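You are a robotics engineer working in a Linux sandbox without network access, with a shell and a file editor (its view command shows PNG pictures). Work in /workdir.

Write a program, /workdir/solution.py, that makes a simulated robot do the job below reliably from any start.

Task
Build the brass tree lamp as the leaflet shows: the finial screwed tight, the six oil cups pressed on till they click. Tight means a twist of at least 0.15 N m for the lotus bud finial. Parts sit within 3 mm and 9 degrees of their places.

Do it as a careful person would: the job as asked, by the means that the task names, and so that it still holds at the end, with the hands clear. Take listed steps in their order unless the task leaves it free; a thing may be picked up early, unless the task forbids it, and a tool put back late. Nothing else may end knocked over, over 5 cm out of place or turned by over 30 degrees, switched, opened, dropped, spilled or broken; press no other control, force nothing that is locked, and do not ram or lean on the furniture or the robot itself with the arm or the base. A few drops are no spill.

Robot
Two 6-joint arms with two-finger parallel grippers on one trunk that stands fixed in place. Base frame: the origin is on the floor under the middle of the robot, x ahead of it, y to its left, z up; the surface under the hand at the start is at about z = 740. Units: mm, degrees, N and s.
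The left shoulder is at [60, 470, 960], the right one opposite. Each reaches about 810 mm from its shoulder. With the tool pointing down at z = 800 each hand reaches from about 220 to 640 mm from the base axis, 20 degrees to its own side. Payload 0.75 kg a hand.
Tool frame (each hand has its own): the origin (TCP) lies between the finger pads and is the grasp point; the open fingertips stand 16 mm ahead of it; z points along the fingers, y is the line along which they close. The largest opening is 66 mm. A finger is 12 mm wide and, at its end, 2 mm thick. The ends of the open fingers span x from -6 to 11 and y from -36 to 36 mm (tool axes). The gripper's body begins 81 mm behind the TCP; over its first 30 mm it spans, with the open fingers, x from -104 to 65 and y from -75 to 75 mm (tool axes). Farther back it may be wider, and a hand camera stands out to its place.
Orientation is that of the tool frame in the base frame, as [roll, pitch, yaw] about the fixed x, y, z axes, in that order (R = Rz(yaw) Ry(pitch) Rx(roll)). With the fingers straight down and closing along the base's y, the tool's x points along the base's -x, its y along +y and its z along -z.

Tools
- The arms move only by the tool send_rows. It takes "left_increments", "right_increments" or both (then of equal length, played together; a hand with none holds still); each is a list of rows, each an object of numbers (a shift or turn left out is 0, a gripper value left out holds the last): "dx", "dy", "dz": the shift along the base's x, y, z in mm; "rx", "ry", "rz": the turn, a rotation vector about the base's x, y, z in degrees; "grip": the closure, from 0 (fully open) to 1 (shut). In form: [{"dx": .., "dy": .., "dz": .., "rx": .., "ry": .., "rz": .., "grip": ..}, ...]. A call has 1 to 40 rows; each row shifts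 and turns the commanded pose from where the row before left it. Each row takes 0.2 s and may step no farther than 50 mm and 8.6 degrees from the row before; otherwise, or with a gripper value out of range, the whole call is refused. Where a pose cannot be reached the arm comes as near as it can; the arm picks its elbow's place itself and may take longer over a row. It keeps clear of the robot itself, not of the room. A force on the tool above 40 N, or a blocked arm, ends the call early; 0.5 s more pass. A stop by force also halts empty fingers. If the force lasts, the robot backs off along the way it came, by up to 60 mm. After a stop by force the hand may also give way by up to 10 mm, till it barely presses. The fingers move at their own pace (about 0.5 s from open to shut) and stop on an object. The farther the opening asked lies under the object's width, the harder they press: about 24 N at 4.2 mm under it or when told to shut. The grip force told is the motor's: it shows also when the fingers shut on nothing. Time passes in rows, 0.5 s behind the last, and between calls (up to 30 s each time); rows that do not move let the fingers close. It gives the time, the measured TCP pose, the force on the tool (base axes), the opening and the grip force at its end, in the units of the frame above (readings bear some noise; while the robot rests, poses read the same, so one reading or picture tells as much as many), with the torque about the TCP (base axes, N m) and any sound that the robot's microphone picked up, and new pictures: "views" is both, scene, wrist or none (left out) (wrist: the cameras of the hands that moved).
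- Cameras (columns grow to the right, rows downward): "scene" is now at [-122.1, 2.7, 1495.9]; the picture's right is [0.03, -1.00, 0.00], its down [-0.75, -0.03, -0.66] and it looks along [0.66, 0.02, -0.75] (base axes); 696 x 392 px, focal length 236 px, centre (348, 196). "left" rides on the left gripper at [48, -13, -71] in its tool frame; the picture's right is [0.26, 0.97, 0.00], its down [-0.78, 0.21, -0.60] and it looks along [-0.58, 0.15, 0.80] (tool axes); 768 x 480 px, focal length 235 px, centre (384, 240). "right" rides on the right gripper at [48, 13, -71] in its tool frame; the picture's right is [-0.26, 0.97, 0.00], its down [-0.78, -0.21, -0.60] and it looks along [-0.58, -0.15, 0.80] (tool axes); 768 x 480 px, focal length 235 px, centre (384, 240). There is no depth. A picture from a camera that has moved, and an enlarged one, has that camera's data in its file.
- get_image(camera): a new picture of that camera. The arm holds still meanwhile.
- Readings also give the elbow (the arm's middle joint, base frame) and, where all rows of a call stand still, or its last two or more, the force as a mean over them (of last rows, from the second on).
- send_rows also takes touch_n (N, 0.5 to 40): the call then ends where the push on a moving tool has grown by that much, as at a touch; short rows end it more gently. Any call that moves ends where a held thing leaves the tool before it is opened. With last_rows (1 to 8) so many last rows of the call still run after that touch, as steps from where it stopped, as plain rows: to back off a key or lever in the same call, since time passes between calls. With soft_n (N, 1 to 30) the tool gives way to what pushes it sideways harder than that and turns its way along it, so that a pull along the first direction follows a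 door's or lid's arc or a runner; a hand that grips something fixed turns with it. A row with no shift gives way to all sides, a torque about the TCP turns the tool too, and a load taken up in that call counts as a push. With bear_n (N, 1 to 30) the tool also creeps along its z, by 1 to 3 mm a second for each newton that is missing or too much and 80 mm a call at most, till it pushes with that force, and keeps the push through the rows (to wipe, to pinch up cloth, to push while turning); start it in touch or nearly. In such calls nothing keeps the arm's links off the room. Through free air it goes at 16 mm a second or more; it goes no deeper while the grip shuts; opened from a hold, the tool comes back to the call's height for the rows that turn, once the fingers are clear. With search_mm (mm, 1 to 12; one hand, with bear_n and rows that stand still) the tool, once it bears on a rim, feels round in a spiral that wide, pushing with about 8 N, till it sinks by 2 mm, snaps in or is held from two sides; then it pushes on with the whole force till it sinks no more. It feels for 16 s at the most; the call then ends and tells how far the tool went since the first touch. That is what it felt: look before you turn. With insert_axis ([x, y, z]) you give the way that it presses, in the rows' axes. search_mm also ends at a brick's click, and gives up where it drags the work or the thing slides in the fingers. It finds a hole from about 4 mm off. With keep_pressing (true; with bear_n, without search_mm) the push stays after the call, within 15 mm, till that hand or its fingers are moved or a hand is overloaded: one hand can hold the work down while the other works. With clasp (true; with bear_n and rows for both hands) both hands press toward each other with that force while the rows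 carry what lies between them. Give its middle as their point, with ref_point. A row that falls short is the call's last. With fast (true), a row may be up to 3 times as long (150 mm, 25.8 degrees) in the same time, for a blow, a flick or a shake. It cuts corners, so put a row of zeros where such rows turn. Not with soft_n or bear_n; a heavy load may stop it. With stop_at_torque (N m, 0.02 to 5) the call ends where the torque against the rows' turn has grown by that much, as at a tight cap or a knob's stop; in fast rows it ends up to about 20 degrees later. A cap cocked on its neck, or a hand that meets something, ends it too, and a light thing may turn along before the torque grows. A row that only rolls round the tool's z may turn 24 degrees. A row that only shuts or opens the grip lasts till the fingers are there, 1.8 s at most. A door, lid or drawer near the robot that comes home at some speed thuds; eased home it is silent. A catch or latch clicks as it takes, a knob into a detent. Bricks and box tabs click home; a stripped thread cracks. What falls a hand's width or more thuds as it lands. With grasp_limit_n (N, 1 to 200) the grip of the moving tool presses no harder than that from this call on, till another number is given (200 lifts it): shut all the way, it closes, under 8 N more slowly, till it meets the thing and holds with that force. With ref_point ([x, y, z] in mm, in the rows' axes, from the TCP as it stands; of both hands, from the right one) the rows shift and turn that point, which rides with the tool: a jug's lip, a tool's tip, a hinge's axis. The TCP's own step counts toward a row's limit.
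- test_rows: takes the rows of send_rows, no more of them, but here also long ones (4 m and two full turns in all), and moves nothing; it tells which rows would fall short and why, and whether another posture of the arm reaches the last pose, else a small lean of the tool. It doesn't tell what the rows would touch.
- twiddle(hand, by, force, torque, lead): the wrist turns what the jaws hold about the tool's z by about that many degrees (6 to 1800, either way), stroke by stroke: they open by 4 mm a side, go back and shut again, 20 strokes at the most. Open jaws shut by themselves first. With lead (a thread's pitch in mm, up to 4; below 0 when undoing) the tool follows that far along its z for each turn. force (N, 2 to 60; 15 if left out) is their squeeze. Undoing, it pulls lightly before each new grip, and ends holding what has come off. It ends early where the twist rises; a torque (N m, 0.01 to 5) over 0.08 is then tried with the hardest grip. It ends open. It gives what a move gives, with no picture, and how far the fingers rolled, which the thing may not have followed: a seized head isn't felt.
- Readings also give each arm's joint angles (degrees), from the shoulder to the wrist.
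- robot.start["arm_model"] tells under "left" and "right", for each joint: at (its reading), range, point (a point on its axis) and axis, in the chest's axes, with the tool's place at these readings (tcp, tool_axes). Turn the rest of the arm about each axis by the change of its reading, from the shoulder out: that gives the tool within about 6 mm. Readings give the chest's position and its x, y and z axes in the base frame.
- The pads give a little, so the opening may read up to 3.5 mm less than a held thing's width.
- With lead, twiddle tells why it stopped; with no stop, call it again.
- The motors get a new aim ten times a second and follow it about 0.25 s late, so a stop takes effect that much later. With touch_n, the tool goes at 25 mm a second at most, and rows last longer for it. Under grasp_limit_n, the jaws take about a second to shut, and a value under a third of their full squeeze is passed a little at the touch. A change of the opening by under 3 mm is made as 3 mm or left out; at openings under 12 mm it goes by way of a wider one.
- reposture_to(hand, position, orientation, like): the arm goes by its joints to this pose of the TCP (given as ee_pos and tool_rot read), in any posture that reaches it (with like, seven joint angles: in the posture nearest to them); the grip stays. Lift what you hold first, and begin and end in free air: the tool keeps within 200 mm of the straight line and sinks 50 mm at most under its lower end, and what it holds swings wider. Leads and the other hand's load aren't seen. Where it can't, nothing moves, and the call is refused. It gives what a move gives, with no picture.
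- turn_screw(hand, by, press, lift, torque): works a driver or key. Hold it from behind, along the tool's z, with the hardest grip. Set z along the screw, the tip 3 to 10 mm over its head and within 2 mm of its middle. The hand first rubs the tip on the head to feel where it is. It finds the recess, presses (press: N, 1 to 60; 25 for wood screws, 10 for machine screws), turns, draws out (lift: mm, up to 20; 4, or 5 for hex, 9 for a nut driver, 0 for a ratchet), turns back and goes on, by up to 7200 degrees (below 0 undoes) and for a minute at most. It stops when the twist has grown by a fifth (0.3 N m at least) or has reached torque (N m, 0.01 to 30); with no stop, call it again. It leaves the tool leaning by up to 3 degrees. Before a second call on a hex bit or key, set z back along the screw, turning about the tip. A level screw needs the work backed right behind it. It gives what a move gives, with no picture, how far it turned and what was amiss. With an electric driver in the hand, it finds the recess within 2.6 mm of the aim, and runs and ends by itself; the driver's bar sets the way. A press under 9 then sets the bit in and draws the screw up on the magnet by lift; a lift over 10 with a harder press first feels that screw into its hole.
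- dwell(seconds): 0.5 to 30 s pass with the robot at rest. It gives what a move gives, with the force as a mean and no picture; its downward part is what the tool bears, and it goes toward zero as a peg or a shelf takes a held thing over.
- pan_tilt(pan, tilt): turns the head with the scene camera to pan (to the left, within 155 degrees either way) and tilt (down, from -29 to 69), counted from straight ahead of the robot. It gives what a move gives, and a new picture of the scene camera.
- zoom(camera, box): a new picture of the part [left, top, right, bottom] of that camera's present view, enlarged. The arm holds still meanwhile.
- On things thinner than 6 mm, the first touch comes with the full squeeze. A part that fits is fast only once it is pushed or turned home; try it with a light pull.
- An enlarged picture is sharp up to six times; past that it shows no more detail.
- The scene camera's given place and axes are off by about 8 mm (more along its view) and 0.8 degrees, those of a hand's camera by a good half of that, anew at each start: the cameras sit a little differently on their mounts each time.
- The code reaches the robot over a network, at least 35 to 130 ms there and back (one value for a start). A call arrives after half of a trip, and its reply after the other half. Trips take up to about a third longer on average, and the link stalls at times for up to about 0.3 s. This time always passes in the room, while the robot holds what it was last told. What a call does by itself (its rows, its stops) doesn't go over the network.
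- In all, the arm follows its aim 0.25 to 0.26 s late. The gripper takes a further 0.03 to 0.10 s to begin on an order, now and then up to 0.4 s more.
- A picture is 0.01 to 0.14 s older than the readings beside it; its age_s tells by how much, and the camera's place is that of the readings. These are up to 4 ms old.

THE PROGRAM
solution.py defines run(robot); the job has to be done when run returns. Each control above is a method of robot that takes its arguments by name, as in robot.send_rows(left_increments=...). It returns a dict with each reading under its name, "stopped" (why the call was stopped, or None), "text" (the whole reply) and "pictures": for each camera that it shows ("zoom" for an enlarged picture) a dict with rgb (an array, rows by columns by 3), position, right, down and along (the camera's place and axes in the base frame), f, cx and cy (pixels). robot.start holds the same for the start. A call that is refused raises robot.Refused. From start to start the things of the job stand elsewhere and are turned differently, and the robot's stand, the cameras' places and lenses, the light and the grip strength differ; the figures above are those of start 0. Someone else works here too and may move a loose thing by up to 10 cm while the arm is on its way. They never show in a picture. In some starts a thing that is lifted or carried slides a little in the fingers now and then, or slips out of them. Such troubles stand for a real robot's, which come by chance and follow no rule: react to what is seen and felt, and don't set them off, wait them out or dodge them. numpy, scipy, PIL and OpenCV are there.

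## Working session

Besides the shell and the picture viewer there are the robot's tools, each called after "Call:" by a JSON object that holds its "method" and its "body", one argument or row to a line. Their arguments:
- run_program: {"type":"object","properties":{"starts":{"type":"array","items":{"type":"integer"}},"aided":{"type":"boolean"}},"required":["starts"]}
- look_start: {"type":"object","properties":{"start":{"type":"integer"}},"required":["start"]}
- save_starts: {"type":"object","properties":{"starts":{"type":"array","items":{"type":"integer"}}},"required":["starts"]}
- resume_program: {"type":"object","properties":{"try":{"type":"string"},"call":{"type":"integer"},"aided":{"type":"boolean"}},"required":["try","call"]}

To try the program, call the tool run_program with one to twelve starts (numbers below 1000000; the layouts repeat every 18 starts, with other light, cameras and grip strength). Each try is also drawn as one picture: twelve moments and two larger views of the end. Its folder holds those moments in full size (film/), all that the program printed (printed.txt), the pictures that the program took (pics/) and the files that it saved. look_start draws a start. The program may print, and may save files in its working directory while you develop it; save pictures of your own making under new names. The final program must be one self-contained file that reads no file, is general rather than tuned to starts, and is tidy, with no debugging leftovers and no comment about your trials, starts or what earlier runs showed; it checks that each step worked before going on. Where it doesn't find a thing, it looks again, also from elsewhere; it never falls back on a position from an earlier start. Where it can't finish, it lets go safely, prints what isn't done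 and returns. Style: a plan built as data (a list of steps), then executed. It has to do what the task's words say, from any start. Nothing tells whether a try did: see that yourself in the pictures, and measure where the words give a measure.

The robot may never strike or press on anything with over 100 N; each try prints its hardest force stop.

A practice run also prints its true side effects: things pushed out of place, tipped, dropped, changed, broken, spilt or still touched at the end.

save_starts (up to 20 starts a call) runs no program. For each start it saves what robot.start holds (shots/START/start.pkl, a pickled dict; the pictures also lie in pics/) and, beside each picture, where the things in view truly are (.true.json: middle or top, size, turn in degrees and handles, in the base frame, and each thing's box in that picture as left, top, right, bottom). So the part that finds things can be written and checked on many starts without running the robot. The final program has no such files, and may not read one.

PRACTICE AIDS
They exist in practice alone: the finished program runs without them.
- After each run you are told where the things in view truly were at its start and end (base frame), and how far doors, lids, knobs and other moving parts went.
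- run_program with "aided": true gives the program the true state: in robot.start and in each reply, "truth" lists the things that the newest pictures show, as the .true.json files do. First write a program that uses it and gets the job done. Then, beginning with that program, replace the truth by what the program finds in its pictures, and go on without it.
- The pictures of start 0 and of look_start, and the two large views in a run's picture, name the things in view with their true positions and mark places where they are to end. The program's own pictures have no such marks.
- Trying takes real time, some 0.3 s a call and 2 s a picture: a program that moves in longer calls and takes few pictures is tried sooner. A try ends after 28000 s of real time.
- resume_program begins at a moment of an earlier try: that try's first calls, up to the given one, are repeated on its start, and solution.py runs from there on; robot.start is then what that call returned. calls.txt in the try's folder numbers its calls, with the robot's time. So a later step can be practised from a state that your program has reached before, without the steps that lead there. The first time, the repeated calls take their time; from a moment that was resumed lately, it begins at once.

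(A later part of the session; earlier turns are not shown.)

```bash
cd /workdir && ./lg 029 220 | grep -v "slide\|closely\|choose\|gripped\|rod \|lamp \|sight" | sed "s/\.0,/,/g; s/'centre': //g; s/'tilt': //g; s/'yaw': //g"
```

```text
STEP 9 thread finial call 533 cpu 1
 load finial 0.79 [0.9 1.5 0.9 0. 0. 0. 0.5 0.4 0.4 0.6 0.8 0.5]
 load finial 0.77 [0.9 1.5 0.9 0. 0. 0. 0.6 0.5 0.4 0.6 0.8 0.5]
STEP 10 tighten finial call 576 cpu 5
 tighten [((3.051336440201627), 'left', 14, (2.4780624070267456)), ((12.698179969076767), 'right', 14, inf)] 6.000000000000028
 steady right [ 57.54 53.11 72.24 -55.07 37.03 87.9 ] [-5.18 0.12 -2.85] [-1.3, 1.5, 10.2]
 truth [{[529, 3, 864.0], -111, 0}, {[529, 3, 996.0], 108, 0}] ((6.0), 10, 9.3, ([-0.3, 0.7, 2.1]), None, None)
 truth [{[529, 3, 864.0], -111, 0}, {[529, 3, 995.0], 7, 0}] ((5.7), 10, 7.3, ([-0.2, -0.6, 4. ]), None, None)
 truth [{[529, 3, 864.0], -111, 0}, {[529, 3, 995.0], -81, 0}] ((5.5), 10, 8.1, ([-0.3, -1.4, 3.4]), None, None)
 truth [{[529, 3, 864.0], -111, 0}, {[529, 3, 995.0], -169, 0}] ((5.2), 10, 9.2, ([-0.1, -2. , 2.1]), None, None)
 truth [{[529, 3, 864.0], -111, 0}, {[529, 3, 994.0], 97, 0}] ((5.0), 10, 8.3, ([-0.3, -0.8, 2.5]), None, None)
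 truth [{[529, 3, 864.0], -111, 0}, {[529, 3, 994.0], 7, 0}] ((4.7), 10, 9.1, ([-0.3, -1. , 6.5]), None, None)
 truth [{[529, 3, 864.0], -111, 0}, {[529, 3, 994.0], -84, 0}] ((4.5), 10, 8.9, ([-0.1, -1.2, 3.1]), None, None)
 truth [{[529, 3, 864.0], -111, 0}, {[529, 3, 994.0], -170, 0}] ((4.2), 10, 8.2, ([-0.1, -0.4, -0. ]), None, None)
 truth [{[529, 3, 864.0], -111, 0}, {[529, 3, 993.0], 98, 0}] ((4.0), 10, 7.8, ([-0.2, -2.1, 0.5]), None, None)
 truth [{[529, 3, 864.0], -111, 0}, {[529, 3, 993.0], 7, 0}] ((3.7), 10, 9.3, ([-0.2, -1.1, 2.4]), None, None)
 truth [{[529, 3, 864.0], -111, 0}, {[529, 3, 993.0], -72, 0}] ((3.5), 10, 8.5, ([-0.1, -0.1, -5.8]), None, None)
 truth [{[529, 3, 864.0], -111, 0}, {[529, 3, 993.0], -172, 0}] ((3.2), 10, 9.6, ([ 0. , -0.9, 5.7]), None, None)
 truth [{[529, 3, 864.0], -111, 0}, {[529, 3, 992.0], 97, 0}] ((3.0), 10, 8.9, ([-0.2, -1.3, 0.8]), None, None)
 truth [{[529, 3, 864.0], -111, 0}, {[529, 3, 992.0], 7, 0}] ((2.7), 10, 8.5, ([-0.2, -1.2, 3.6]), None, None)
 truth [{[529, 3, 864.0], -111, 0}, {[529, 3, 992.0], -83, 0}] ((2.5), 10, 8.6, ([ 0. , -1.3, -0. ]), None, None)
 truth [{[529, 3, 864.0], -111, 0}, {[529, 3, 992.0], -173, 0}] ((2.2), 10, 8.5, ([-0.1, -1. , 0. ]), None, None)
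 truth [{[529, 3, 864.0], -111, 0}, {[529, 3, 991.0], 99, 0}] ((2.0), 10, 8.4, ([ 0. , -2. , -0.8]), None, None)
 truth [{[529, 3, 864.0], -111, 0}, {[529, 3, 991.0], 9, 0}] ((1.7), 10, 8.9, ([-0.3, -1.3, -1. ]), None, None)
 truth [{[529, 3, 864.0], -111, 0}, {[529, 3, 991.0], -83, 0}] ((1.5), 10, 8.5, ([-0.2, -1. , 0.6]), None, None)
 truth [{[529, 3, 864.0], -111, 0}, {[529, 3, 991.0], -172, 0}] ((1.2), 10, 8.8, ([-0.2, -0.7, -1.4]), None, None)
 truth [{[529, 3, 864.0], -111, 0}, {[529, 3, 990.0], 99, 0}] ((1.0), 10, 8.6, ([-0.2, -1.3, -1.4]), None, None)
 truth [{[529, 3, 864.0], -111, 0}, {[529, 3, 990.0], 7, 0}] ((0.7), 10, 9.3, ([-0.2, -1.3, -1.5]), None, None)
 truth [{[529, 3, 864.0], -111, 0}, {[529, 3, 990.0], -83, 0}] ((0.5), 10, 9.2, ([-0.4, -2.6, 2.5]), None, None)
 truth [{[529, 3, 864.0], -111, 0}, {[529, 3, 990.0], -145, 0}] ((0.2), 10, 10, ([ 0. , 0.8, -1.9]), None, None)
 truth [{[529, 3, 864.0], -111, 0}, {[529, 3, 990.0], 153, 0}] (0, 200, 29.4, ([-0.3, -1.8, -0.3]), None, None)
 truth [{[529, 3, 864.0], -111, 0}, {[529, 3, 990.0], 150, 0}] (0, 200, 29.3, ([-3.2, -3.9, 0. ]), None, 'stopped in row 3 (left hand): the torque grew by the
 truth [{[529, 3, 864.0], -112, 0}, {[529, 3, 990.0], 136, 0}] (0, 200, 30, ([-1.2, -2.9, 3. ]), None, None)
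 truth [{[529, 3, 864.0], -112, 0}, {[529, 3, 990.0], 135, 0}] (0, 200, 30.3, ([-2.3, -3.1, 1.2]), None, 'stopped in row 7 (left hand): the torque grew by the
 truth [{[528, 3, 864.0], -113, 0}, {[528, 3, 990.0], 134, 0}] (0, 200, 30.1, ([-1.6, -3.6, 2.2]), None, None)
 truth [{[527, 6, 865.0], -113, 1}, {[526, 7, 991.0], 132, 1}] (0, 200, 26.5, ([-4.3, -6.9, 0.9]), None, None)
 truth [{[527, 6, 865.0], -113, 1}, {[526, 7, 990.0], 129, 1}] (0, 200, 30.2, ([-4.7, -6.8, 0.2]), None, None)
 truth [{[526, 6, 865.0], -114, 1}, {[526, 8, 990.0], 129, 1}] (0, 200, 30.1, ([-4.8, -6.9, -1.2]), None, None)
 truth [{[526, 6, 865.0], -115, 1}, {[526, 7, 990.0], 126, 1}] (0, 200, 29.6, ([-4.6, -7.1, 0.1]), None, None)
STEP 11 set_on_peg cup call 820 cpu 12
TROUBLE the cup can't be seated as it is held
```

```bash
cd /workdir && wc -l src/*.py dev/*.py
```

```text
   155 src/a_core.py
   113 src/b_views.py
   137 src/c_calibration.py
   210 src/d_rig.py
   158 src/e_shapes.py
   226 src/f_fitting.py
   161 src/g_survey.py
   195 src/h_planning.py
   197 src/i_workshop.py
   175 src/j_skills.py
   281 src/k_assembly.py
    38 dev/ba0.py
    69 dev/base.py
    40 dev/calposes.py
    17 dev/cam0.py
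    60 dev/devtools.py
     3 dev/ed.py
    26 dev/exp1.py
    26 dev/exp10.py
    23 dev/exp11.py
    33 dev/exp12.py
    25 dev/exp13.py
    36 dev/exp14.py
    28 dev/exp15.py
    12 dev/exp2.py
    18 dev/exp3.py
    18 dev/exp4.py
    20 dev/exp5.py
     5 dev/exp6.py
    18 dev/exp7.py
    19 dev/exp8.py
    27 dev/exp9.py
    35 dev/fit0.py
    18 dev/fr0.py
    65 dev/kin0.py
    28 dev/lag0.py
    15 dev/lag1.py
    12 dev/lag2.py
    19 dev/lay.py
    31 dev/proxy.py
    53 dev/sfm0.py
     4 dev/show.py
     8 dev/t1.py
     6 dev/t10.py
     5 dev/t11.py
    14 dev/t12.py
    10 dev/t13.py
     6 dev/t14.py
     4 dev/t15.py
    10 dev/t16.py
     5 dev/t17.py
    10 dev/t18.py
    10 dev/t19.py
    13 dev/t2.py
    16 dev/t20.py
     7 dev/t21.py
    15 dev/t22.py
    12 dev/t23.py
    14 dev/t24.py
    18 dev/t25.py
    12 dev/t26.py
     9 dev/t27.py
    25 dev/t28.py
    14 dev/t3.py
    18 dev/t30.py
    19 dev/t31.py
     9 dev/t4.py
    16 dev/t5.py
    12 dev/t6.py
    15 dev/t7.py
    21 dev/t8.py
     7 dev/t9.py
  3209 total
```

```bash
cd /workdir && cat src/a_core.py src/d_rig.py
```

```text
from collections import Counter, namedtuple
from contextlib import contextmanager
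from functools import cached_property, lru_cache
from itertools import islice

import cv2
import numpy as np
from scipy.linalg import block_diag
from scipy.sparse.csgraph import dijkstra
from scipy.spatial import ConvexHull, KDTree
from scipy.spatial.transform import Rotation

HANDS = ("left", "right")
SIDE = {"left": 1, "right": -1}
X, Y, Z = np.eye(3)


class Trouble(Exception):
    """A step did not work out."""


# ---------------------------------------------------------------- poses
# A pose is a 4 x 4 matrix; lengths are in mm and angles in degrees.

def pose(position=(0, 0, 0), rotation=np.eye(3)):
    result = np.eye(4)
    result[:3, :3], result[:3, 3] = rotation, position
    return result


def inverse(frame):
    return pose(-frame[:3, :3].T @ frame[:3, 3], frame[:3, :3].T)


def apply(frame, points):
    return np.asarray(points, float) @ frame[:3, :3].T + frame[:3, 3]


def shifted(frame, by):
    return pose(frame[:3, 3] + by, frame[:3, :3])


def turned(frame, rotation_vector, about):
    rotation = turn(rotation_vector)
    return pose(about + rotation @ (frame[:3, 3] - about), rotation @ frame[:3, :3])


def turn(rotation_vector):
    return cv2.Rodrigues(np.radians(np.asarray(rotation_vector, float)))[0]


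def turn_between(start, end):
    """The rotation vector, in base axes, that takes one pose's axes to the other's."""
    return Rotation.from_matrix(end[:3, :3] @ start[:3, :3].T).as_rotvec(degrees=True)


def length(vector):
    return float(np.linalg.norm(vector))


def unit(vectors):
    return vectors / np.maximum(np.linalg.norm(vectors, axis=-1, keepdims=True), 1e-12)


def angle(first, second):
    return float(np.degrees(np.arccos(np.clip(unit(first) @ unit(second), -1, 1))))


def bearing(vector):
    return float(np.degrees(np.arctan2(vector[1], vector[0])))


def heading(azimuth):
    return turn(Z * azimuth)[:, 0]


def wrap(degrees, period=360):
    return (degrees + period / 2) % period - period / 2


def between(start, end, count):
    """Poses on the straight way from start (left out) to end."""
    shift, rotation = end[:3, 3] - start[:3, 3], turn_between(start, end)
    return [pose(start[:3, 3] + shift * part, turn(rotation * part) @ start[:3, :3])
            for part in np.arange(1, count + 1) / count]


def tool_axes(azimuth, lean):
    """Fingers that lean from straight down toward the azimuth, with the hand camera beneath."""
    return turn(Z * azimuth) @ turn(-Y * lean) @ np.diag([-1.0, 1.0, -1.0])


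# ---------------------------------------------------------------- kinematics

UPPER_ARM, FOREARM, HAND = np.array([60.0, 0.0, 300.0]), 300.0, 199.75
WRIST_TO_TOOL = np.array([[0, 0, 1.0], [0, 1, 0], [-1, 0, 0]])


class Chain:
    """Kinematics of one arm; every joint counts about the +z, +y or +x of its link."""

    def __init__(self, hand, start):
        model = start["arm_model"][hand]
        self.shoulder = np.round(np.add(start["chest position"], model["point"][1]))
        self.signs = np.array([-1, 1, 1, -1, 1, -1.0]) if hand == "left" else np.ones(6)
        self.low, self.high = np.sort(np.delete(model["range"], 2, 0) * self.signs[:, None]).T

    def links(self, q):
        """Elbow point, wrist point and tool pose."""
        base = turn(Z * q[0])
        elbow = self.shoulder + base @ turn(Y * q[1]) @ UPPER_ARM
        forearm = base @ turn(Y * (q[1] + q[2] - 90))
        wrist = elbow + forearm[:, 0] * FOREARM
        flange = forearm @ turn(X * q[3]) @ turn(Y * q[4]) @ turn(X * q[5])
        return elbow, wrist, pose(wrist + flange[:, 0] * HAND, flange @ WRIST_TO_TOOL)

    def forward(self, q):
        return self.links(q)[2]

    def solutions(self, tool):
        """The two elbow-up postures for a tool pose, or none when it is out of reach."""
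        flange = tool[:3, :3] @ WRIST_TO_TOOL.T
        wrist = tool[:3, 3] - flange[:, 0] * HAND - self.shoulder
        out, span, upper = np.hypot(*wrist[:2]), length(wrist), length(UPPER_ARM)
        cosine = (upper ** 2 + span ** 2 - FOREARM ** 2) / (2 * upper * span)
        if abs(cosine) > 1:
            return []
        rise = np.arctan2(wrist[2], out) + np.arccos(cosine)
        droop = -np.degrees(np.arctan2(wrist[2] - upper * np.sin(rise), out - upper * np.cos(rise)))
        shoulder = 90 - np.degrees(rise + np.arctan2(UPPER_ARM[0], UPPER_ARM[2]))
        arm = [bearing(wrist), shoulder, droop + 90 - shoulder]
        rest = (turn(Z * arm[0]) @ turn(Y * droop)).T @ flange
        roll, twist = bearing([-rest[2, 0], rest[1, 0]]), bearing([rest[0, 2], rest[0, 1]])
        bend = angle(rest[:, 0], X)
        return [np.array(arm + [roll, bend, twist]),
                np.array(arm + [wrap(roll + 180), -bend, wrap(twist + 180)])]

    def nearest(self, tool, q):
        return min(self.solutions(tool), key=lambda other: np.abs(other - q).sum(), default=None)

    def refined(self, q, tool):
        """Joint readings, with their rounding evened out by the reading of the tool's pose."""
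        def miss(joints):
            here = self.forward(joints)
            return np.concatenate([(tool - here)[:3, 3] / 0.1, turn_between(here, tool) / 0.05])

        slopes = np.column_stack([miss(q) - miss(q + 0.01 * one) for one in np.eye(6)]) / 0.01
        return q + np.linalg.solve(slopes.T @ slopes + np.eye(6) / 0.05 ** 2, slopes.T @ miss(q))

    def comfortable(self, q):
        """Whether joint angles keep off the limits, the stretched elbow and the wrist's dead point."""
        return bool(np.all(q > self.low + 8) and np.all(q < self.high - 8) and 17 < q[4] < 108 and q[2] > 16)

    def posture(self, tool):
        return next((q for q in self.solutions(tool)[:1] if self.comfortable(q)), None)


# ---------------------------------------------------------------- moving and looking

ROW_KEYS = ("dx", "dy", "dz", "rx", "ry", "rz")
SAG = np.array([0.0, 0.15, 0.3, 0.7, 0.6, 0.0])  # degrees for each N m of weight on a joint
FRICTION = np.array([0.13, 0.25, 0.05, 0.06, 0.18, 0.15])  # degrees that a joint trails its command
FRICTION_BY_LOAD = np.array([0.0, 0.103, 0.095, 0.15, 0.2, 0.0])
OPEN, LINK_RADIUS = 66.0, 42.0
PAD = np.array([3.0, 0.0, 7.0])  # the middle between the finger pads, in the tool's frame


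def along_path(path, marks):
    """Joint angles at fractional indices of a path."""
    return np.column_stack([np.interp(marks, np.arange(len(path)), joint) for joint in np.transpose(path)])


class Arm:
    """One arm's readings, and the commands that make up for its sag and friction."""

    def __init__(self, hand, start):
        self.hand, self.chain = hand, Chain(hand, start)
        self.read(start)
        self.command = self.q - self.sag_and_friction(self.q)[0]

    def read(self, reply):
        axes = Rotation.from_euler("xyz", reply[self.hand + "_tool_rot"], degrees=True).as_matrix()
        told = np.delete(reply[self.hand + "_joint angles"], 2) * self.chain.signs
        self.q = self.chain.refined(told, pose(reply[self.hand + "_ee_pos"], axes))
        self.width = reply[self.hand + "_gripper_width"]

    def sag_and_friction(self, q, push=0.0):
        """How far the joints give under their load, while the tool pushes down by so many newtons."""
        elbow, wrist, tool = self.chain.links(q)
        shoulder, across = self.chain.shoulder, heading(q[0] + 90)
        masses = ((1, 0.8, shoulder + 0.7 * (elbow - shoulder)), (2, 0.73, elbow + 0.62 * (wrist - elbow)),
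                  (4, 0.97, apply(tool, [-15, 0, -117])), (5, -push / 9.81, apply(tool, PAD)))
        along = unit(wrist - elbow)
        joints = ((Z, shoulder), (across, shoulder), (across, elbow), (along, wrist),
                  (turn(along * q[3]) @ across, wrist), (tool[:3, 2], wrist))
        load = np.array([sum(np.cross(place - point, -Z * mass * 0.00981) @ axis
                             for last, mass, place in masses if last >= joint)
                         for joint, (axis, point) in enumerate(joints)])
        return SAG * load, FRICTION + FRICTION_BY_LOAD * np.abs(load)

    def commands(self, path, push):
        """Commands that bring the readings along a path of joint angles."""
        sag, band = self.sag_and_friction(self.q)
        here, play = self.q, np.clip(self.command - self.q + sag, -band, band)
        for q in path:
            sag, band = self.sag_and_friction(q, push)
            here, play = q, np.clip(play + (q - here) * 12, -band, band)
            yield q - sag + play

    def rows(self, commands):
        aims = [self.chain.forward(q) for q in [self.command] + commands]
        return [dict(zip(ROW_KEYS, np.concatenate([b[:3, 3] - a[:3, 3], turn_between(a, b)]).tolist()))
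                for a, b in zip(aims, aims[1:])]

    def learn(self, before):
        """Of the miss that friction can't explain after a move in free air, a part is there to stay."""
        sag, band = self.sag_and_friction(self.q)
        lead = self.command - self.q + sag
        share = np.interp(np.abs(self.q - before).max(), [2, 15], [0.55, 0.9])
        self.command = self.command - share * (lead - np.clip(lead, -band, band))


class Rig:
    """The robot, with poses and pictures put right by the calibration."""

    def __init__(self, robot):
        self.robot, self.heard = robot, ""
        self.arms = {hand: Arm(hand, robot.start) for hand in HANDS}
        self.calibration = Calibration({hand: arm.chain for hand, arm in self.arms.items()})
        self.gains = {camera: white_balance([picture["rgb"]])
                      for camera, picture in robot.start["pictures"].items()}
        self.lenses = {camera: self.view(camera, picture)
                       for camera, picture in robot.start["pictures"].items()}
        self.mounts = {hand: inverse(arm.chain.forward(arm.q)) @ self.lenses[hand].given
                       for hand, arm in self.arms.items()}

    def call(self, control, **arguments):
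        reply = getattr(self.robot, control)(**arguments)
        self.heard += str(reply.get("heard", ""))
        if "left_ee_pos" in reply:
            for arm in self.arms.values():
                arm.read(reply)
        return reply

    def joints(self, hand):
        return self.arms[hand].q + self.calibration.joints[hand]

    def tool(self, hand):
        return self.arms[hand].chain.forward(self.joints(hand))

    def mount(self, hand):
        """The hand camera's pose in the tool's frame."""
        return self.mounts[hand] @ nudge(self.calibration.mounts[hand])

    def view(self, camera, picture):
        q = self.arms[camera].q if camera in HANDS else None
        view = self.calibration.correct(View(camera, picture, self.gains[camera], q))
        view.robot = [body for hand in HANDS for body in self.bodies(hand)]
        return view

    def bodies(self, hand, q=None):
        """The gripper and the links of an arm, as they stand or at given joint angles."""
        arm = self.arms[hand]
        elbow, wrist, tool = arm.chain.links(self.joints(hand) if q is None else q)
        links = Shape([tube(arm.chain.shoulder, elbow, LINK_RADIUS), tube(elbow, wrist, LINK_RADIUS)], spacing=20.0)
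        return [Thing("gripper", tool, gripper(hand, round(arm.width))), Thing("links", np.eye(4), links)]

    def look(self, camera):
        return self.view(camera, self.call("get_image", camera=camera)["pictures"][camera])

    def turn_head(self, pan, tilt):
        self.lenses["scene"] = self.view("scene", self.call("pan_tilt", pan=pan, tilt=tilt)["pictures"]["scene"])

    def lens(self, camera):
        """A view from where the camera is now, to aim with; its picture is an old one."""
        lens = self.lenses[camera]
        lens.robot = [body for hand in HANDS for body in self.bodies(hand)]
        if camera in HANDS:
            lens.frame = self.tool(camera) @ self.mount(camera)
            return lens
        return self.calibration.correct(lens)

    def zoom(self, camera, points, margin):
        """An enlarged picture of these points and a margin round them; None where they are out of sight."""
        lens = self.lens(camera)
        depth, pixels = lens.depth(points).min(), lens.project(points)
        low, high = pixels.min(axis=0), pixels.max(axis=0)
        if depth < 20 or not lens.inside((low + high) / 2, 5):
            return None
        share = np.clip(((high - low + 2 * margin * lens.focal / depth) / lens.size).max(), 1 / 6, 0.99)
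        corner = np.clip((low + high - share * lens.size) / 2, 0, (1 - share) * lens.size)
        box = np.concatenate([corner, corner + share * lens.size]).tolist()
        return self.view(camera, self.call("zoom", camera=camera, box=box)["pictures"]["zoom"])

    def play(self, paths, rest=1, touching=False, push=0.0, **options):
        """Takes the arms along paths of true joint angles, a row for each; returns the last reply."""
        count, commands = max(map(len, paths.values())) + rest, {}
        before = {hand: self.arms[hand].q for hand in paths}
        for hand, path in paths.items():
            path = np.array(list(path) + [path[-1]] * (count - len(path))) - self.calibration.joints[hand]
            commands[hand] = np.array([self.arms[hand].command] + list(self.arms[hand].commands(path, push)))
        longest = np.max([[max(length([row[key] for key in ROW_KEYS[:3]]) / 45,
                               length([row[key] for key in ROW_KEYS[3:]]) / 7.8)
                           for row in self.arms[hand].rows(list(commands[hand][1:]))] for hand in paths], axis=0)
        marks = np.concatenate([row + np.arange(1, int(size) + 2) / (int(size) + 1) for row, size in enumerate(longest)])
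        for first in range(0, len(marks), 40):
            batch = {hand: list(along_path(commands[hand], marks[first:first + 40])) for hand in paths}
            reply = self.call("send_rows", **options,
                              **{hand + "_increments": self.arms[hand].rows(batch[hand]) for hand in paths})
            for hand in paths:
                self.arms[hand].command = self.arms[hand].q if reply["stopped"] else batch[hand][-1]
            if reply["stopped"]:
                return reply
        for hand in paths if rest and not touching and not push else ():
            self.arms[hand].learn(before[hand])
        return reply

    def sweep(self, hand, corners, pace=1.0):
        """Rows along straight lines in joint space, starting and ending gently."""
        corners = np.array([self.joints(hand)] + list(corners))
        fine = np.concatenate([np.linspace(a, b, 20, endpoint=False) for a, b in zip(corners, corners[1:])]
                              + [corners[-1:]])
        tools = [self.arms[hand].chain.forward(q) for q in fine]
        rows = np.cumsum([1e-9] + [max(length(b[:3, 3] - a[:3, 3]) / 30, length(turn_between(a, b)) / 6.0, 1e-9)
                                   for a, b in zip(tools, tools[1:])]) / pace
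        steps = np.ones(int(rows[-1]) + 2)
        steps[[0, -1]] = 0.5
        marks = np.cumsum(steps) / steps.sum() * rows[-1]
        return along_path(fine, np.interp(marks, rows, np.arange(len(fine))))

    def line(self, hand, goal, step=12.0):
        """Rows along the straight line to a tool pose."""
        start, q, path = self.tool(hand), self.joints(hand), []
        count = max(length(goal[:3, 3] - start[:3, 3]) / step, length(turn_between(start, goal)) / 5)
        for tool in between(start, goal, int(count) + 1):
            q = self.arms[hand].chain.nearest(tool, q)
            if q is None:
                raise Trouble("a pose is out of reach")
            path.append(q)
        return path

    def move(self, paths, **options):
        reply = self.play(paths, **options)
        if reply["stopped"]:
            raise Trouble(reply["stopped"])

    def slide(self, hand, goal, step=12.0, **options):
        """Goes straight to a tool pose; returns by how much the tool is off it."""
        self.move({hand: self.line(hand, goal, step)}, **options)
        if DEBUG: print('     slide',(self.tool(hand)-goal)[:3,3].round(1),turn_between(goal,self.tool(hand)).round(1),options,self.heard[-20:])
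        return self.tool(hand)[:3, 3] - goal[:3, 3]

    def settle(self, hand, goal, within=1.0, tries=5):
        """Goes straight to a tool pose, and corrects until the readings are there."""
        for _ in range(tries):
            miss = self.slide(hand, goal, 8.0, rest=2)
            if length(miss * [1, 1, 0.5]) < within and length(turn_between(self.tool(hand), goal)) < 0.4 + within:
                break

    def grip(self, hand, width, **options):
        """Opens or shuts the fingers to a width; returns the opening that they come to."""
        rows = [{"grip": float(np.clip(1 - width / OPEN, 0, 1))}, {"dx": 0.0}]
        if self.call("send_rows", **{hand + "_increments": rows}, **options)["stopped"]:
            self.arms[hand].command = self.arms[hand].q
        return self.arms[hand].width
```

```bash
cd /workdir && cat src/e_shapes.py src/h_planning.py
```

```text
# ---------------------------------------------------------------- shapes
# Every shape is a set of convex pieces. A part's z runs up the lamp's axis from its underside.

def ring(radius, height, count):
    angles = np.arange(count) * 2 * np.pi / count
    return np.column_stack([radius * np.cos(angles), radius * np.sin(angles), np.full(count, height)])


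def lathe(*profile, count=24):
    return np.concatenate([ring(radius, height, count) for radius, height in profile])


def block(xs, ys, zs):
    return np.array([[x, y, z] for x in xs for y in ys for z in zs], float)


def tube(start, end, radius):
    along = unit(np.subtract(end, start))
    across = unit(np.cross(along, X if abs(along[0]) < 0.1 else Y))
    circle = ring(radius, 0, 10)[:, :2] @ np.array([across, np.cross(along, across)])
    return np.concatenate([circle + start, circle + end])


def surface_points(piece, spacing):
    """Points all over a convex piece, about that far apart."""
    points = []
    for a, b, c in piece[ConvexHull(piece).simplices]:
        count = int(2 * max(length(b - a), length(c - a), length(c - b)) / spacing) + 1
        i, j = np.nonzero(np.add.outer(np.arange(count + 1), np.arange(count + 1)) <= count)
        points.append(a + np.outer(i, b - a) / count + np.outer(j, c - a) / count)
    points = np.concatenate([piece] + points)
    return points[np.unique(np.floor(points / spacing + 0.5), axis=0, return_index=True)[1]]


class Shape:
    def __init__(self, pieces, rests=((0, 0),), rough=0.0, dish=False, spacing=4.0):
        """rests: (pitch, roll) of each way that it can lie; rough: how far lobes and facets stray from it;
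        dish: the first piece is open at the top; spacing: of the points on its surface."""
        self.pieces, self.rests, self.rough, self.dish, self.spacing = pieces, rests, rough, dish, spacing
        self.corners = np.concatenate(pieces)
        self.low, self.high = self.corners.min(axis=0), self.corners.max(axis=0)
        self.height = self.high[2]
        self.middle = Z * self.height / 2
        self.radius = np.linalg.norm(self.corners - self.middle, axis=1).max()

    @cached_property
    def points(self):
        sets = [surface_points(piece, self.spacing) for piece in self.pieces]
        if self.dish:
            rim, out = sets[0][:, 2].max(), np.hypot(sets[0][:, 0], sets[0][:, 1])
            sets[0][(sets[0][:, 2] > rim - 0.1) & (out < out.max() - 9), 2] = 2.0
        return np.concatenate(sets + [self.corners])

    @cached_property
    def face(self):
        """What is sure to look like brass from above: the underside of a dish mirrors the felt."""
        if not self.dish:
            return self
        rim = self.pieces[0][self.pieces[0][:, 2] > 1]
        boss = np.maximum(self.pieces[1], [-np.inf, -np.inf, rim[0, 2]])
        return Shape([np.concatenate([rim, rim - Z]), boss], rough=self.rough)

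    @cached_property
    def planes(self):
        sets = [np.unique(ConvexHull(piece).equations.round(4), axis=0) for piece in self.pieces]
        return np.concatenate(sets), np.cumsum([0] + [len(planes) for planes in sets[:-1]])

    def distances(self, points):
        """How far each point is from each piece; a little too small beside edges, negative inside."""
        planes, starts = self.planes
        return np.maximum.reduceat(points @ planes[:, :3].T + planes[:, 3], starts, axis=1)


ARM_END = (((4.5, 8.5), (10, 13.3), (10, 16)), ((3.3, 16), (3.3, 23.5), (2.2, 25)))  # a dish and its peg


def cross_arm(reach):
    pieces = [block((-12, 12), (-12, 12), (0, 16))]
    stretch = (reach - 12) / 43.5
    bends = [(12, 10.8), (12 + 9 * stretch, 11.2), (12 + 26 * stretch, 4.1), (reach - 8 * stretch, 3.9),
             (reach, 9)]
    for side in (1, -1):
        pieces += [tube((side * x0, 0, z0), (side * x1, 0, z1), 3.3)
                   for (x0, z0), (x1, z1) in zip(bends, bends[1:])]
        pieces += [lathe(*profile, count=16) + X * side * reach for profile in ARM_END]
    return Shape(pieces, ((0, 0), (0, 90), (0, 140)))


PEG_REACH = {"long arm": 103.5, "middle arm": 79.5, "short arm": 55.5}
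SHAPES = {
    "foot": Shape([lathe((63, 0), (63, 3), (57, 7.5), (42, 13), count=48), lathe((42, 13), (20, 21)),
                   lathe((20, 21), (13, 28)), lathe((14.5, 28), (14.5, 32))], rough=0.3, spacing=6.0),
    "drip plate": Shape([lathe((48, 0), (56, 11), count=40), lathe((11.7, 2), (11.7, 18))],
                        ((0, 0), (175, 0)), rough=1.8, dish=True),
    "bead": Shape([lathe((10.8, 0), (11.8, 0.8), (11.8, 3), (10.2, 5)),
                   lathe((10.2, 5), (13.4, 8.8), (13.4, 17.2), (10.2, 21)),
                   lathe((10.2, 21), (11.8, 23), (11.8, 25.2), (10.8, 26))], ((0, 0), (90, 0))),
    "top bowl": Shape([np.concatenate([lathe((25.5, 0)), lathe((33.8 + 2.3 * np.cos(np.arange(40) * np.pi / 4), 12),
                                                               count=40)]), lathe((11.2, 2), (11.2, 16))],
                      ((0, 0), (173, 0)), rough=0.4, dish=True),
    "finial": Shape([lathe((11.2, 0), (11.2, 3), (8, 5.3)),
                     lathe((8, 5.3), (13.2, 13), (13.2, 25), (2.8, 39)),
                     lathe((2.8, 39), (0.8, 46))], ((90, 0), (120, 0), (0, 0)), rough=0.2),
    "cup": Shape([lathe((11, 0), (11, 1.7), (7.5, 5)), lathe((7.5, 5), (7.5, 9)),
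                  lathe((7.5, 9), (15.8, 14.3), (17.8, 17.5), (18.7, 21.5), (18.7, 27.2))],
                 ((0, 0), (70, 0), (180, 0)), rough=0.2),
    "peg": Shape([lathe(*profile) - Z * 16 for profile in ARM_END]),
    **{kind: cross_arm(reach) for kind, reach in PEG_REACH.items()}}
ROD_HALF, ROD_SHOULDER, STUD_RADIUS, ROD_TOP = 4.5, 211.0, 2.9, 230.0
ROD = Shape([block((-ROD_HALF, ROD_HALF), (-ROD_HALF, ROD_HALF), (32, ROD_SHOULDER)),
             lathe((STUD_RADIUS, ROD_SHOULDER), (STUD_RADIUS, ROD_TOP), count=12)])
FINGER_SECTIONS = (  # z, x from and to, inner and outer face beyond half the opening
    (16, -1, 9, 0, 2.5), (-30, -19, 17, 4.5, 24), (-50, -28, 27, 6.5, 30), (-74, -22, 22, 7, 30))


@lru_cache(maxsize=None)
def gripper(hand, width):
    """The fingers (the first four pieces), rail, motor, camera mounts and wrist, in the tool's frame."""
    pieces = []
    for side in (1, -1):
        sections = [block((x0, x1), (side * (width / 2 + inner), side * (width / 2 + outer)), (z,))
                    for z, x0, x1, inner, outer in FINGER_SECTIONS]
        pieces += [np.concatenate(sections[:2]), np.concatenate(sections[1:])]
    outline = [(-40, -113), (-60, -110), (-100, -93), (-111, -97), (-119, -119), (-78, -140), (-40, -135)]
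    cube = [(42, -83), (56, -69), (66, -82), (49, -95)]
    return Shape(pieces + [
        np.concatenate([block((-18, 22), (-76, 76), (-72,)), block((-30, 30), (-76, 76), (-96, -104))]),
        block((-41, 22), (-30, 30), (-85, -205)),
        np.array([[x, y, z] for x, z in outline for y in (-25, 25)], float),
        np.array([[x, -SIDE[hand] * y, z] for x, z in cube + [(20, -84), (20, -91)] for y in (2, 25)], float)],
                 spacing=14.0)


class Thing:
    """A shape at a pose."""

    def __init__(self, kind, frame, shape=None):
        self.kind, self.frame, self.shape = kind, frame, shape or SHAPES[kind]

    @property
    def middle(self):
        return apply(self.frame, self.shape.middle)

    @property
    def tilt(self):
        return angle(self.frame[:3, 2], Z)

    @property
    def face(self):
        return Thing(self.kind, self.frame, self.shape.face) if self.tilt < 90 else self

    def corners(self):
        return apply(self.frame, self.shape.corners)

    def points(self):
        return apply(self.frame, self.shape.points)


# ---------------------------------------------------------------- planning

FAR = 35.0  # gaps wider than this are not told apart
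PLATFORM = block((-300, 205), (-700, 700), (700, 845))
Grip = namedtuple("Grip", "height width opening")  # where a part is held, its width there, the fingers' opening
GRIPS = {"drip plate": Grip(15.5, 23.4, 42), "top bowl": Grip(15, 22.4, 35), "bead": Grip(14, 26.8, 43),
         "cup": Grip(23, 37, 53), "finial": Grip(19, 26.6, 43), **dict.fromkeys(PEG_REACH, Grip(13.5, 24, 40))}
STANDOFF = 55.0  # how far from a part the hand stops to look

HOVER = 14.0  # how far above the rod or a peg a part stops to be lined up


class Option(namedtuple("Option", "cost hand tool above")):
    """A way to take or leave a part; above: how far the tool stays over the usual height."""

    def __lt__(self, other):
        return self.cost < other.cost


class Seat(namedtuple("Seat", "kind frame rise slide")):
    """Where a part goes; it is put on from rise above, and may slide the last way by itself."""

    def frames(self):
        spins = (0, 180) if self.kind in PEG_REACH else range(0, 360, 5 if self.kind == "cup" else 15)
        return [self.frame @ pose(rotation=turn(Z * spin)) for spin in spins]


class Space:
    """What one arm has to keep clear of."""

    def __init__(self, chain, hand, things, furniture):
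        self.chain, self.hand, self.furniture = chain, hand, furniture
        self.points = np.concatenate([thing.points() for thing in things] + [np.zeros((1, 3))])
        self.high = self.points[self.points[:, 2] > MAT + 40]

    def room(self, body):
        """The gap round a body; the furniture's flat faces count as a little farther off."""
        local = apply(inverse(body.frame), self.points)
        near = local[np.all((local > body.shape.low - FAR) & (local < body.shape.high + FAR), axis=1)]
        return min(body.shape.distances(near).min(initial=FAR), self.furniture.distances(body.points()).min() + 5)

    def gap(self, q, width, load=None):
        """The gap round the forearm, the gripper and its load (a thing in the tool's frame)."""
        elbow, wrist, tool = self.chain.links(q)
        along, offsets = unit(wrist - elbow), self.high - elbow
        offsets -= np.clip(offsets @ along, 0, FOREARM)[:, None] * along
        gap = min(np.linalg.norm(offsets, axis=1).min(initial=99) - LINK_RADIUS,
                  self.room(Thing("gripper", tool, gripper(self.hand, round(width)))))
        return min(gap, self.room(Thing(load.kind, tool @ load.frame))) if load else gap

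    def free(self, start, end, width, load, margin):
        """Whether the straight way in joint space keeps a margin, or near its ends as much as they do."""
        reach = np.abs(end - start) @ np.radians([600, 550, 450, 220, 260, 150]) * 0.6 + 1e-6
        first, last = self.gap(start, width, load), self.gap(end, width, load)
        done, gap = 0.0, first
        while done < reach:
            need = min(margin, first - 2 + 0.1 * done, last - 2 + 0.1 * (reach - done))
            if gap < need:
                return False
            done += max(gap - need, 8) + 4
            gap = self.gap(start + (end - start) * min(done / reach, 1), width, load)
        return True

    def route(self, start, end, width, load=None, margin=22):
        """Corners of a free way between two postures, the end included."""
        if self.free(start, end, width, load, margin):
            return [end]
        random, nodes = np.random.default_rng(0), [start, end]
        for spread in np.repeat([10, 18, 28], 90):
            q = start + (end - start) * np.clip(random.uniform(-0.3, 1.3), 0, 1) + random.normal(0, spread, 6)
            q[1] -= abs(random.normal(0, spread / 2))
            if len(nodes) < 70 and self.chain.comfortable(q) and self.gap(q, width, load) > margin + 3:
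                nodes.append(q)
        nodes = np.array(nodes)
        costs = np.linalg.norm((nodes[:, None] - nodes) * [1, 1, 1, 0.5, 0.5, 0.4], axis=2) + 8
        checked = set()
        while True:
            totals, onward = dijkstra(costs, indices=1, return_predecessors=True)
            if np.isinf(totals[0]):
                raise Trouble("no free way for the " + self.hand + " arm")
            way = [0]
            while way[-1] != 1:
                way.append(onward[way[-1]])
            for a, b in zip(way, way[1:]):
                if (a, b) not in checked and not self.free(nodes[a], nodes[b], width, load, margin):
                    costs[a, b] = costs[b, a] = 0
                    break
                checked.add((a, b))
            else:
                return list(nodes[way[1:]])

    def strain(self, tools, width, load=None, least=4.0):
        """How awkward a sequence of tool poses is; infinite where it can't be done."""
        postures = []
        for tool in tools:
            postures.append(self.chain.posture(tool))
            if postures[-1] is None:
                return np.inf
        postures, gap = np.array(postures), FAR
        if np.abs(np.diff(postures, axis=0)).max(initial=0) > 50:
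            return np.inf
        for q in postures:
            gap = min(gap, self.gap(q, width, load))
            if gap < least:
                return np.inf
        return 12 / gap + (15 / postures[:, 4].min()) ** 2 + (25 / postures[:, 2].min()) ** 2 \
            + (np.abs(postures[:, [3, 5]]).max() / 150) ** 2


def hold(kind, lean):
    """The tool's pose in the frame of a part that it holds at a lean from the part's axis."""
    axes = tool_axes(0, lean)
    return pose(Z * GRIPS[kind].height - axes @ PAD, axes)


@lru_cache(maxsize=None)
def leans(kind):
    """The leans at which the open gripper fits round a part."""
    fingers = gripper("left", GRIPS[kind].opening)
    fitting = [lean for lean in range(-40, 141, 5) if fingers.distances(
        apply(inverse(hold(kind, lean)), SHAPES[kind].points)).min() > (0.5 if SHAPES[kind].dish else 5)]
    return [lean for lean in fitting if lean % 10 == 0 or lean + 5 not in fitting or lean - 5 not in fitting]


def alike(thing):
    """The poses of a part that look the same as its own."""
    frames = [thing.frame]
    if thing.kind == "bead" and thing.tilt > 45:
        frames.append(turned(thing.frame, thing.frame[:3, 0] * 180, thing.middle))
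    for frame in frames:
        if thing.kind in PEG_REACH:
            spins = (0, 180)
        else:
            spins = bearing(frame[2, :3]) + np.array([0, 180]) if thing.tilt % 155 > 25 else np.arange(0, 360, 15)
        for spin in spins:
            yield frame @ pose(rotation=turn(Z * spin))


def grasps(thing, lean):
    """The tool poses that hold a part at a lean with the fingers closing about level."""
    return [frame @ hold(thing.kind, lean) for frame in alike(thing)]


def backed(tool, distance):
    """A tool pose some way back along the way in, which runs between the fingers and the vertical."""
    return shifted(tool, unit(1.2 * Z - tool[:3, 2]) * distance)


def withdrawn(tool):
    """A tool pose from which the open fingers are clear of what they held on the lamp."""
    return shifted(tool, -45 * unit(tool[:3, 2] * [1, 1, 0.4]))


def table_options(spaces, thing, allowed, heights=(0, 3.5, 6.5)):
    """For each hand and lean, the least awkward way to take a part up from the table or to put it down there."""
    options = {}
    for raised in heights:
        for hand, lean in allowed:
            for tool in grasps(thing, lean):
                tool = shifted(tool, Z * raised)
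                cost = raised / 2 + spaces[hand].strain([backed(tool, far) for far in (0, 18, STANDOFF)],
                                                        GRIPS[thing.kind].opening, least=4 if raised else 6)
                if cost < options.get((hand, lean), (np.inf,))[0]:
                    options[hand, lean] = Option(cost, hand, tool, raised)
        if len(options) >= 3:
            break
    return options


def seat_option(space, seat, tool):
    """How awkward it is to bring a part down to its seat with the tool ending at a pose, or at the lowest
    height above that where there is room; from there the part has to slide down the rod by itself."""
    opening, best = GRIPS[seat.kind].opening, Option(np.inf, space.hand, tool, 0)
    cost = space.strain([shifted(tool, Z * (seat.rise + HOVER))], opening)
    for height in np.linspace(seat.rise, 0, int(seat.rise / 16) + 2):
        here = shifted(tool, Z * height)
        cost = max(cost, space.strain([here], opening)) if cost < np.inf else cost
        if cost == np.inf:
            break
        if height <= seat.slide and cost + height / 25 < best.cost \
                and space.strain([here, withdrawn(here)], opening) < np.inf:
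            best = Option(cost + height / 25, space.hand, tool, height)
    return best


def seat_options(spaces, seat, allowed):
    """For each hand and lean, the least awkward way to seat a part."""
    options = {}
    for hand, lean in allowed:
        best = min(seat_option(spaces[hand], seat, frame @ hold(seat.kind, lean)) for frame in seat.frames())
        if best.cost < np.inf:
            options[hand, lean] = best
    return options
```

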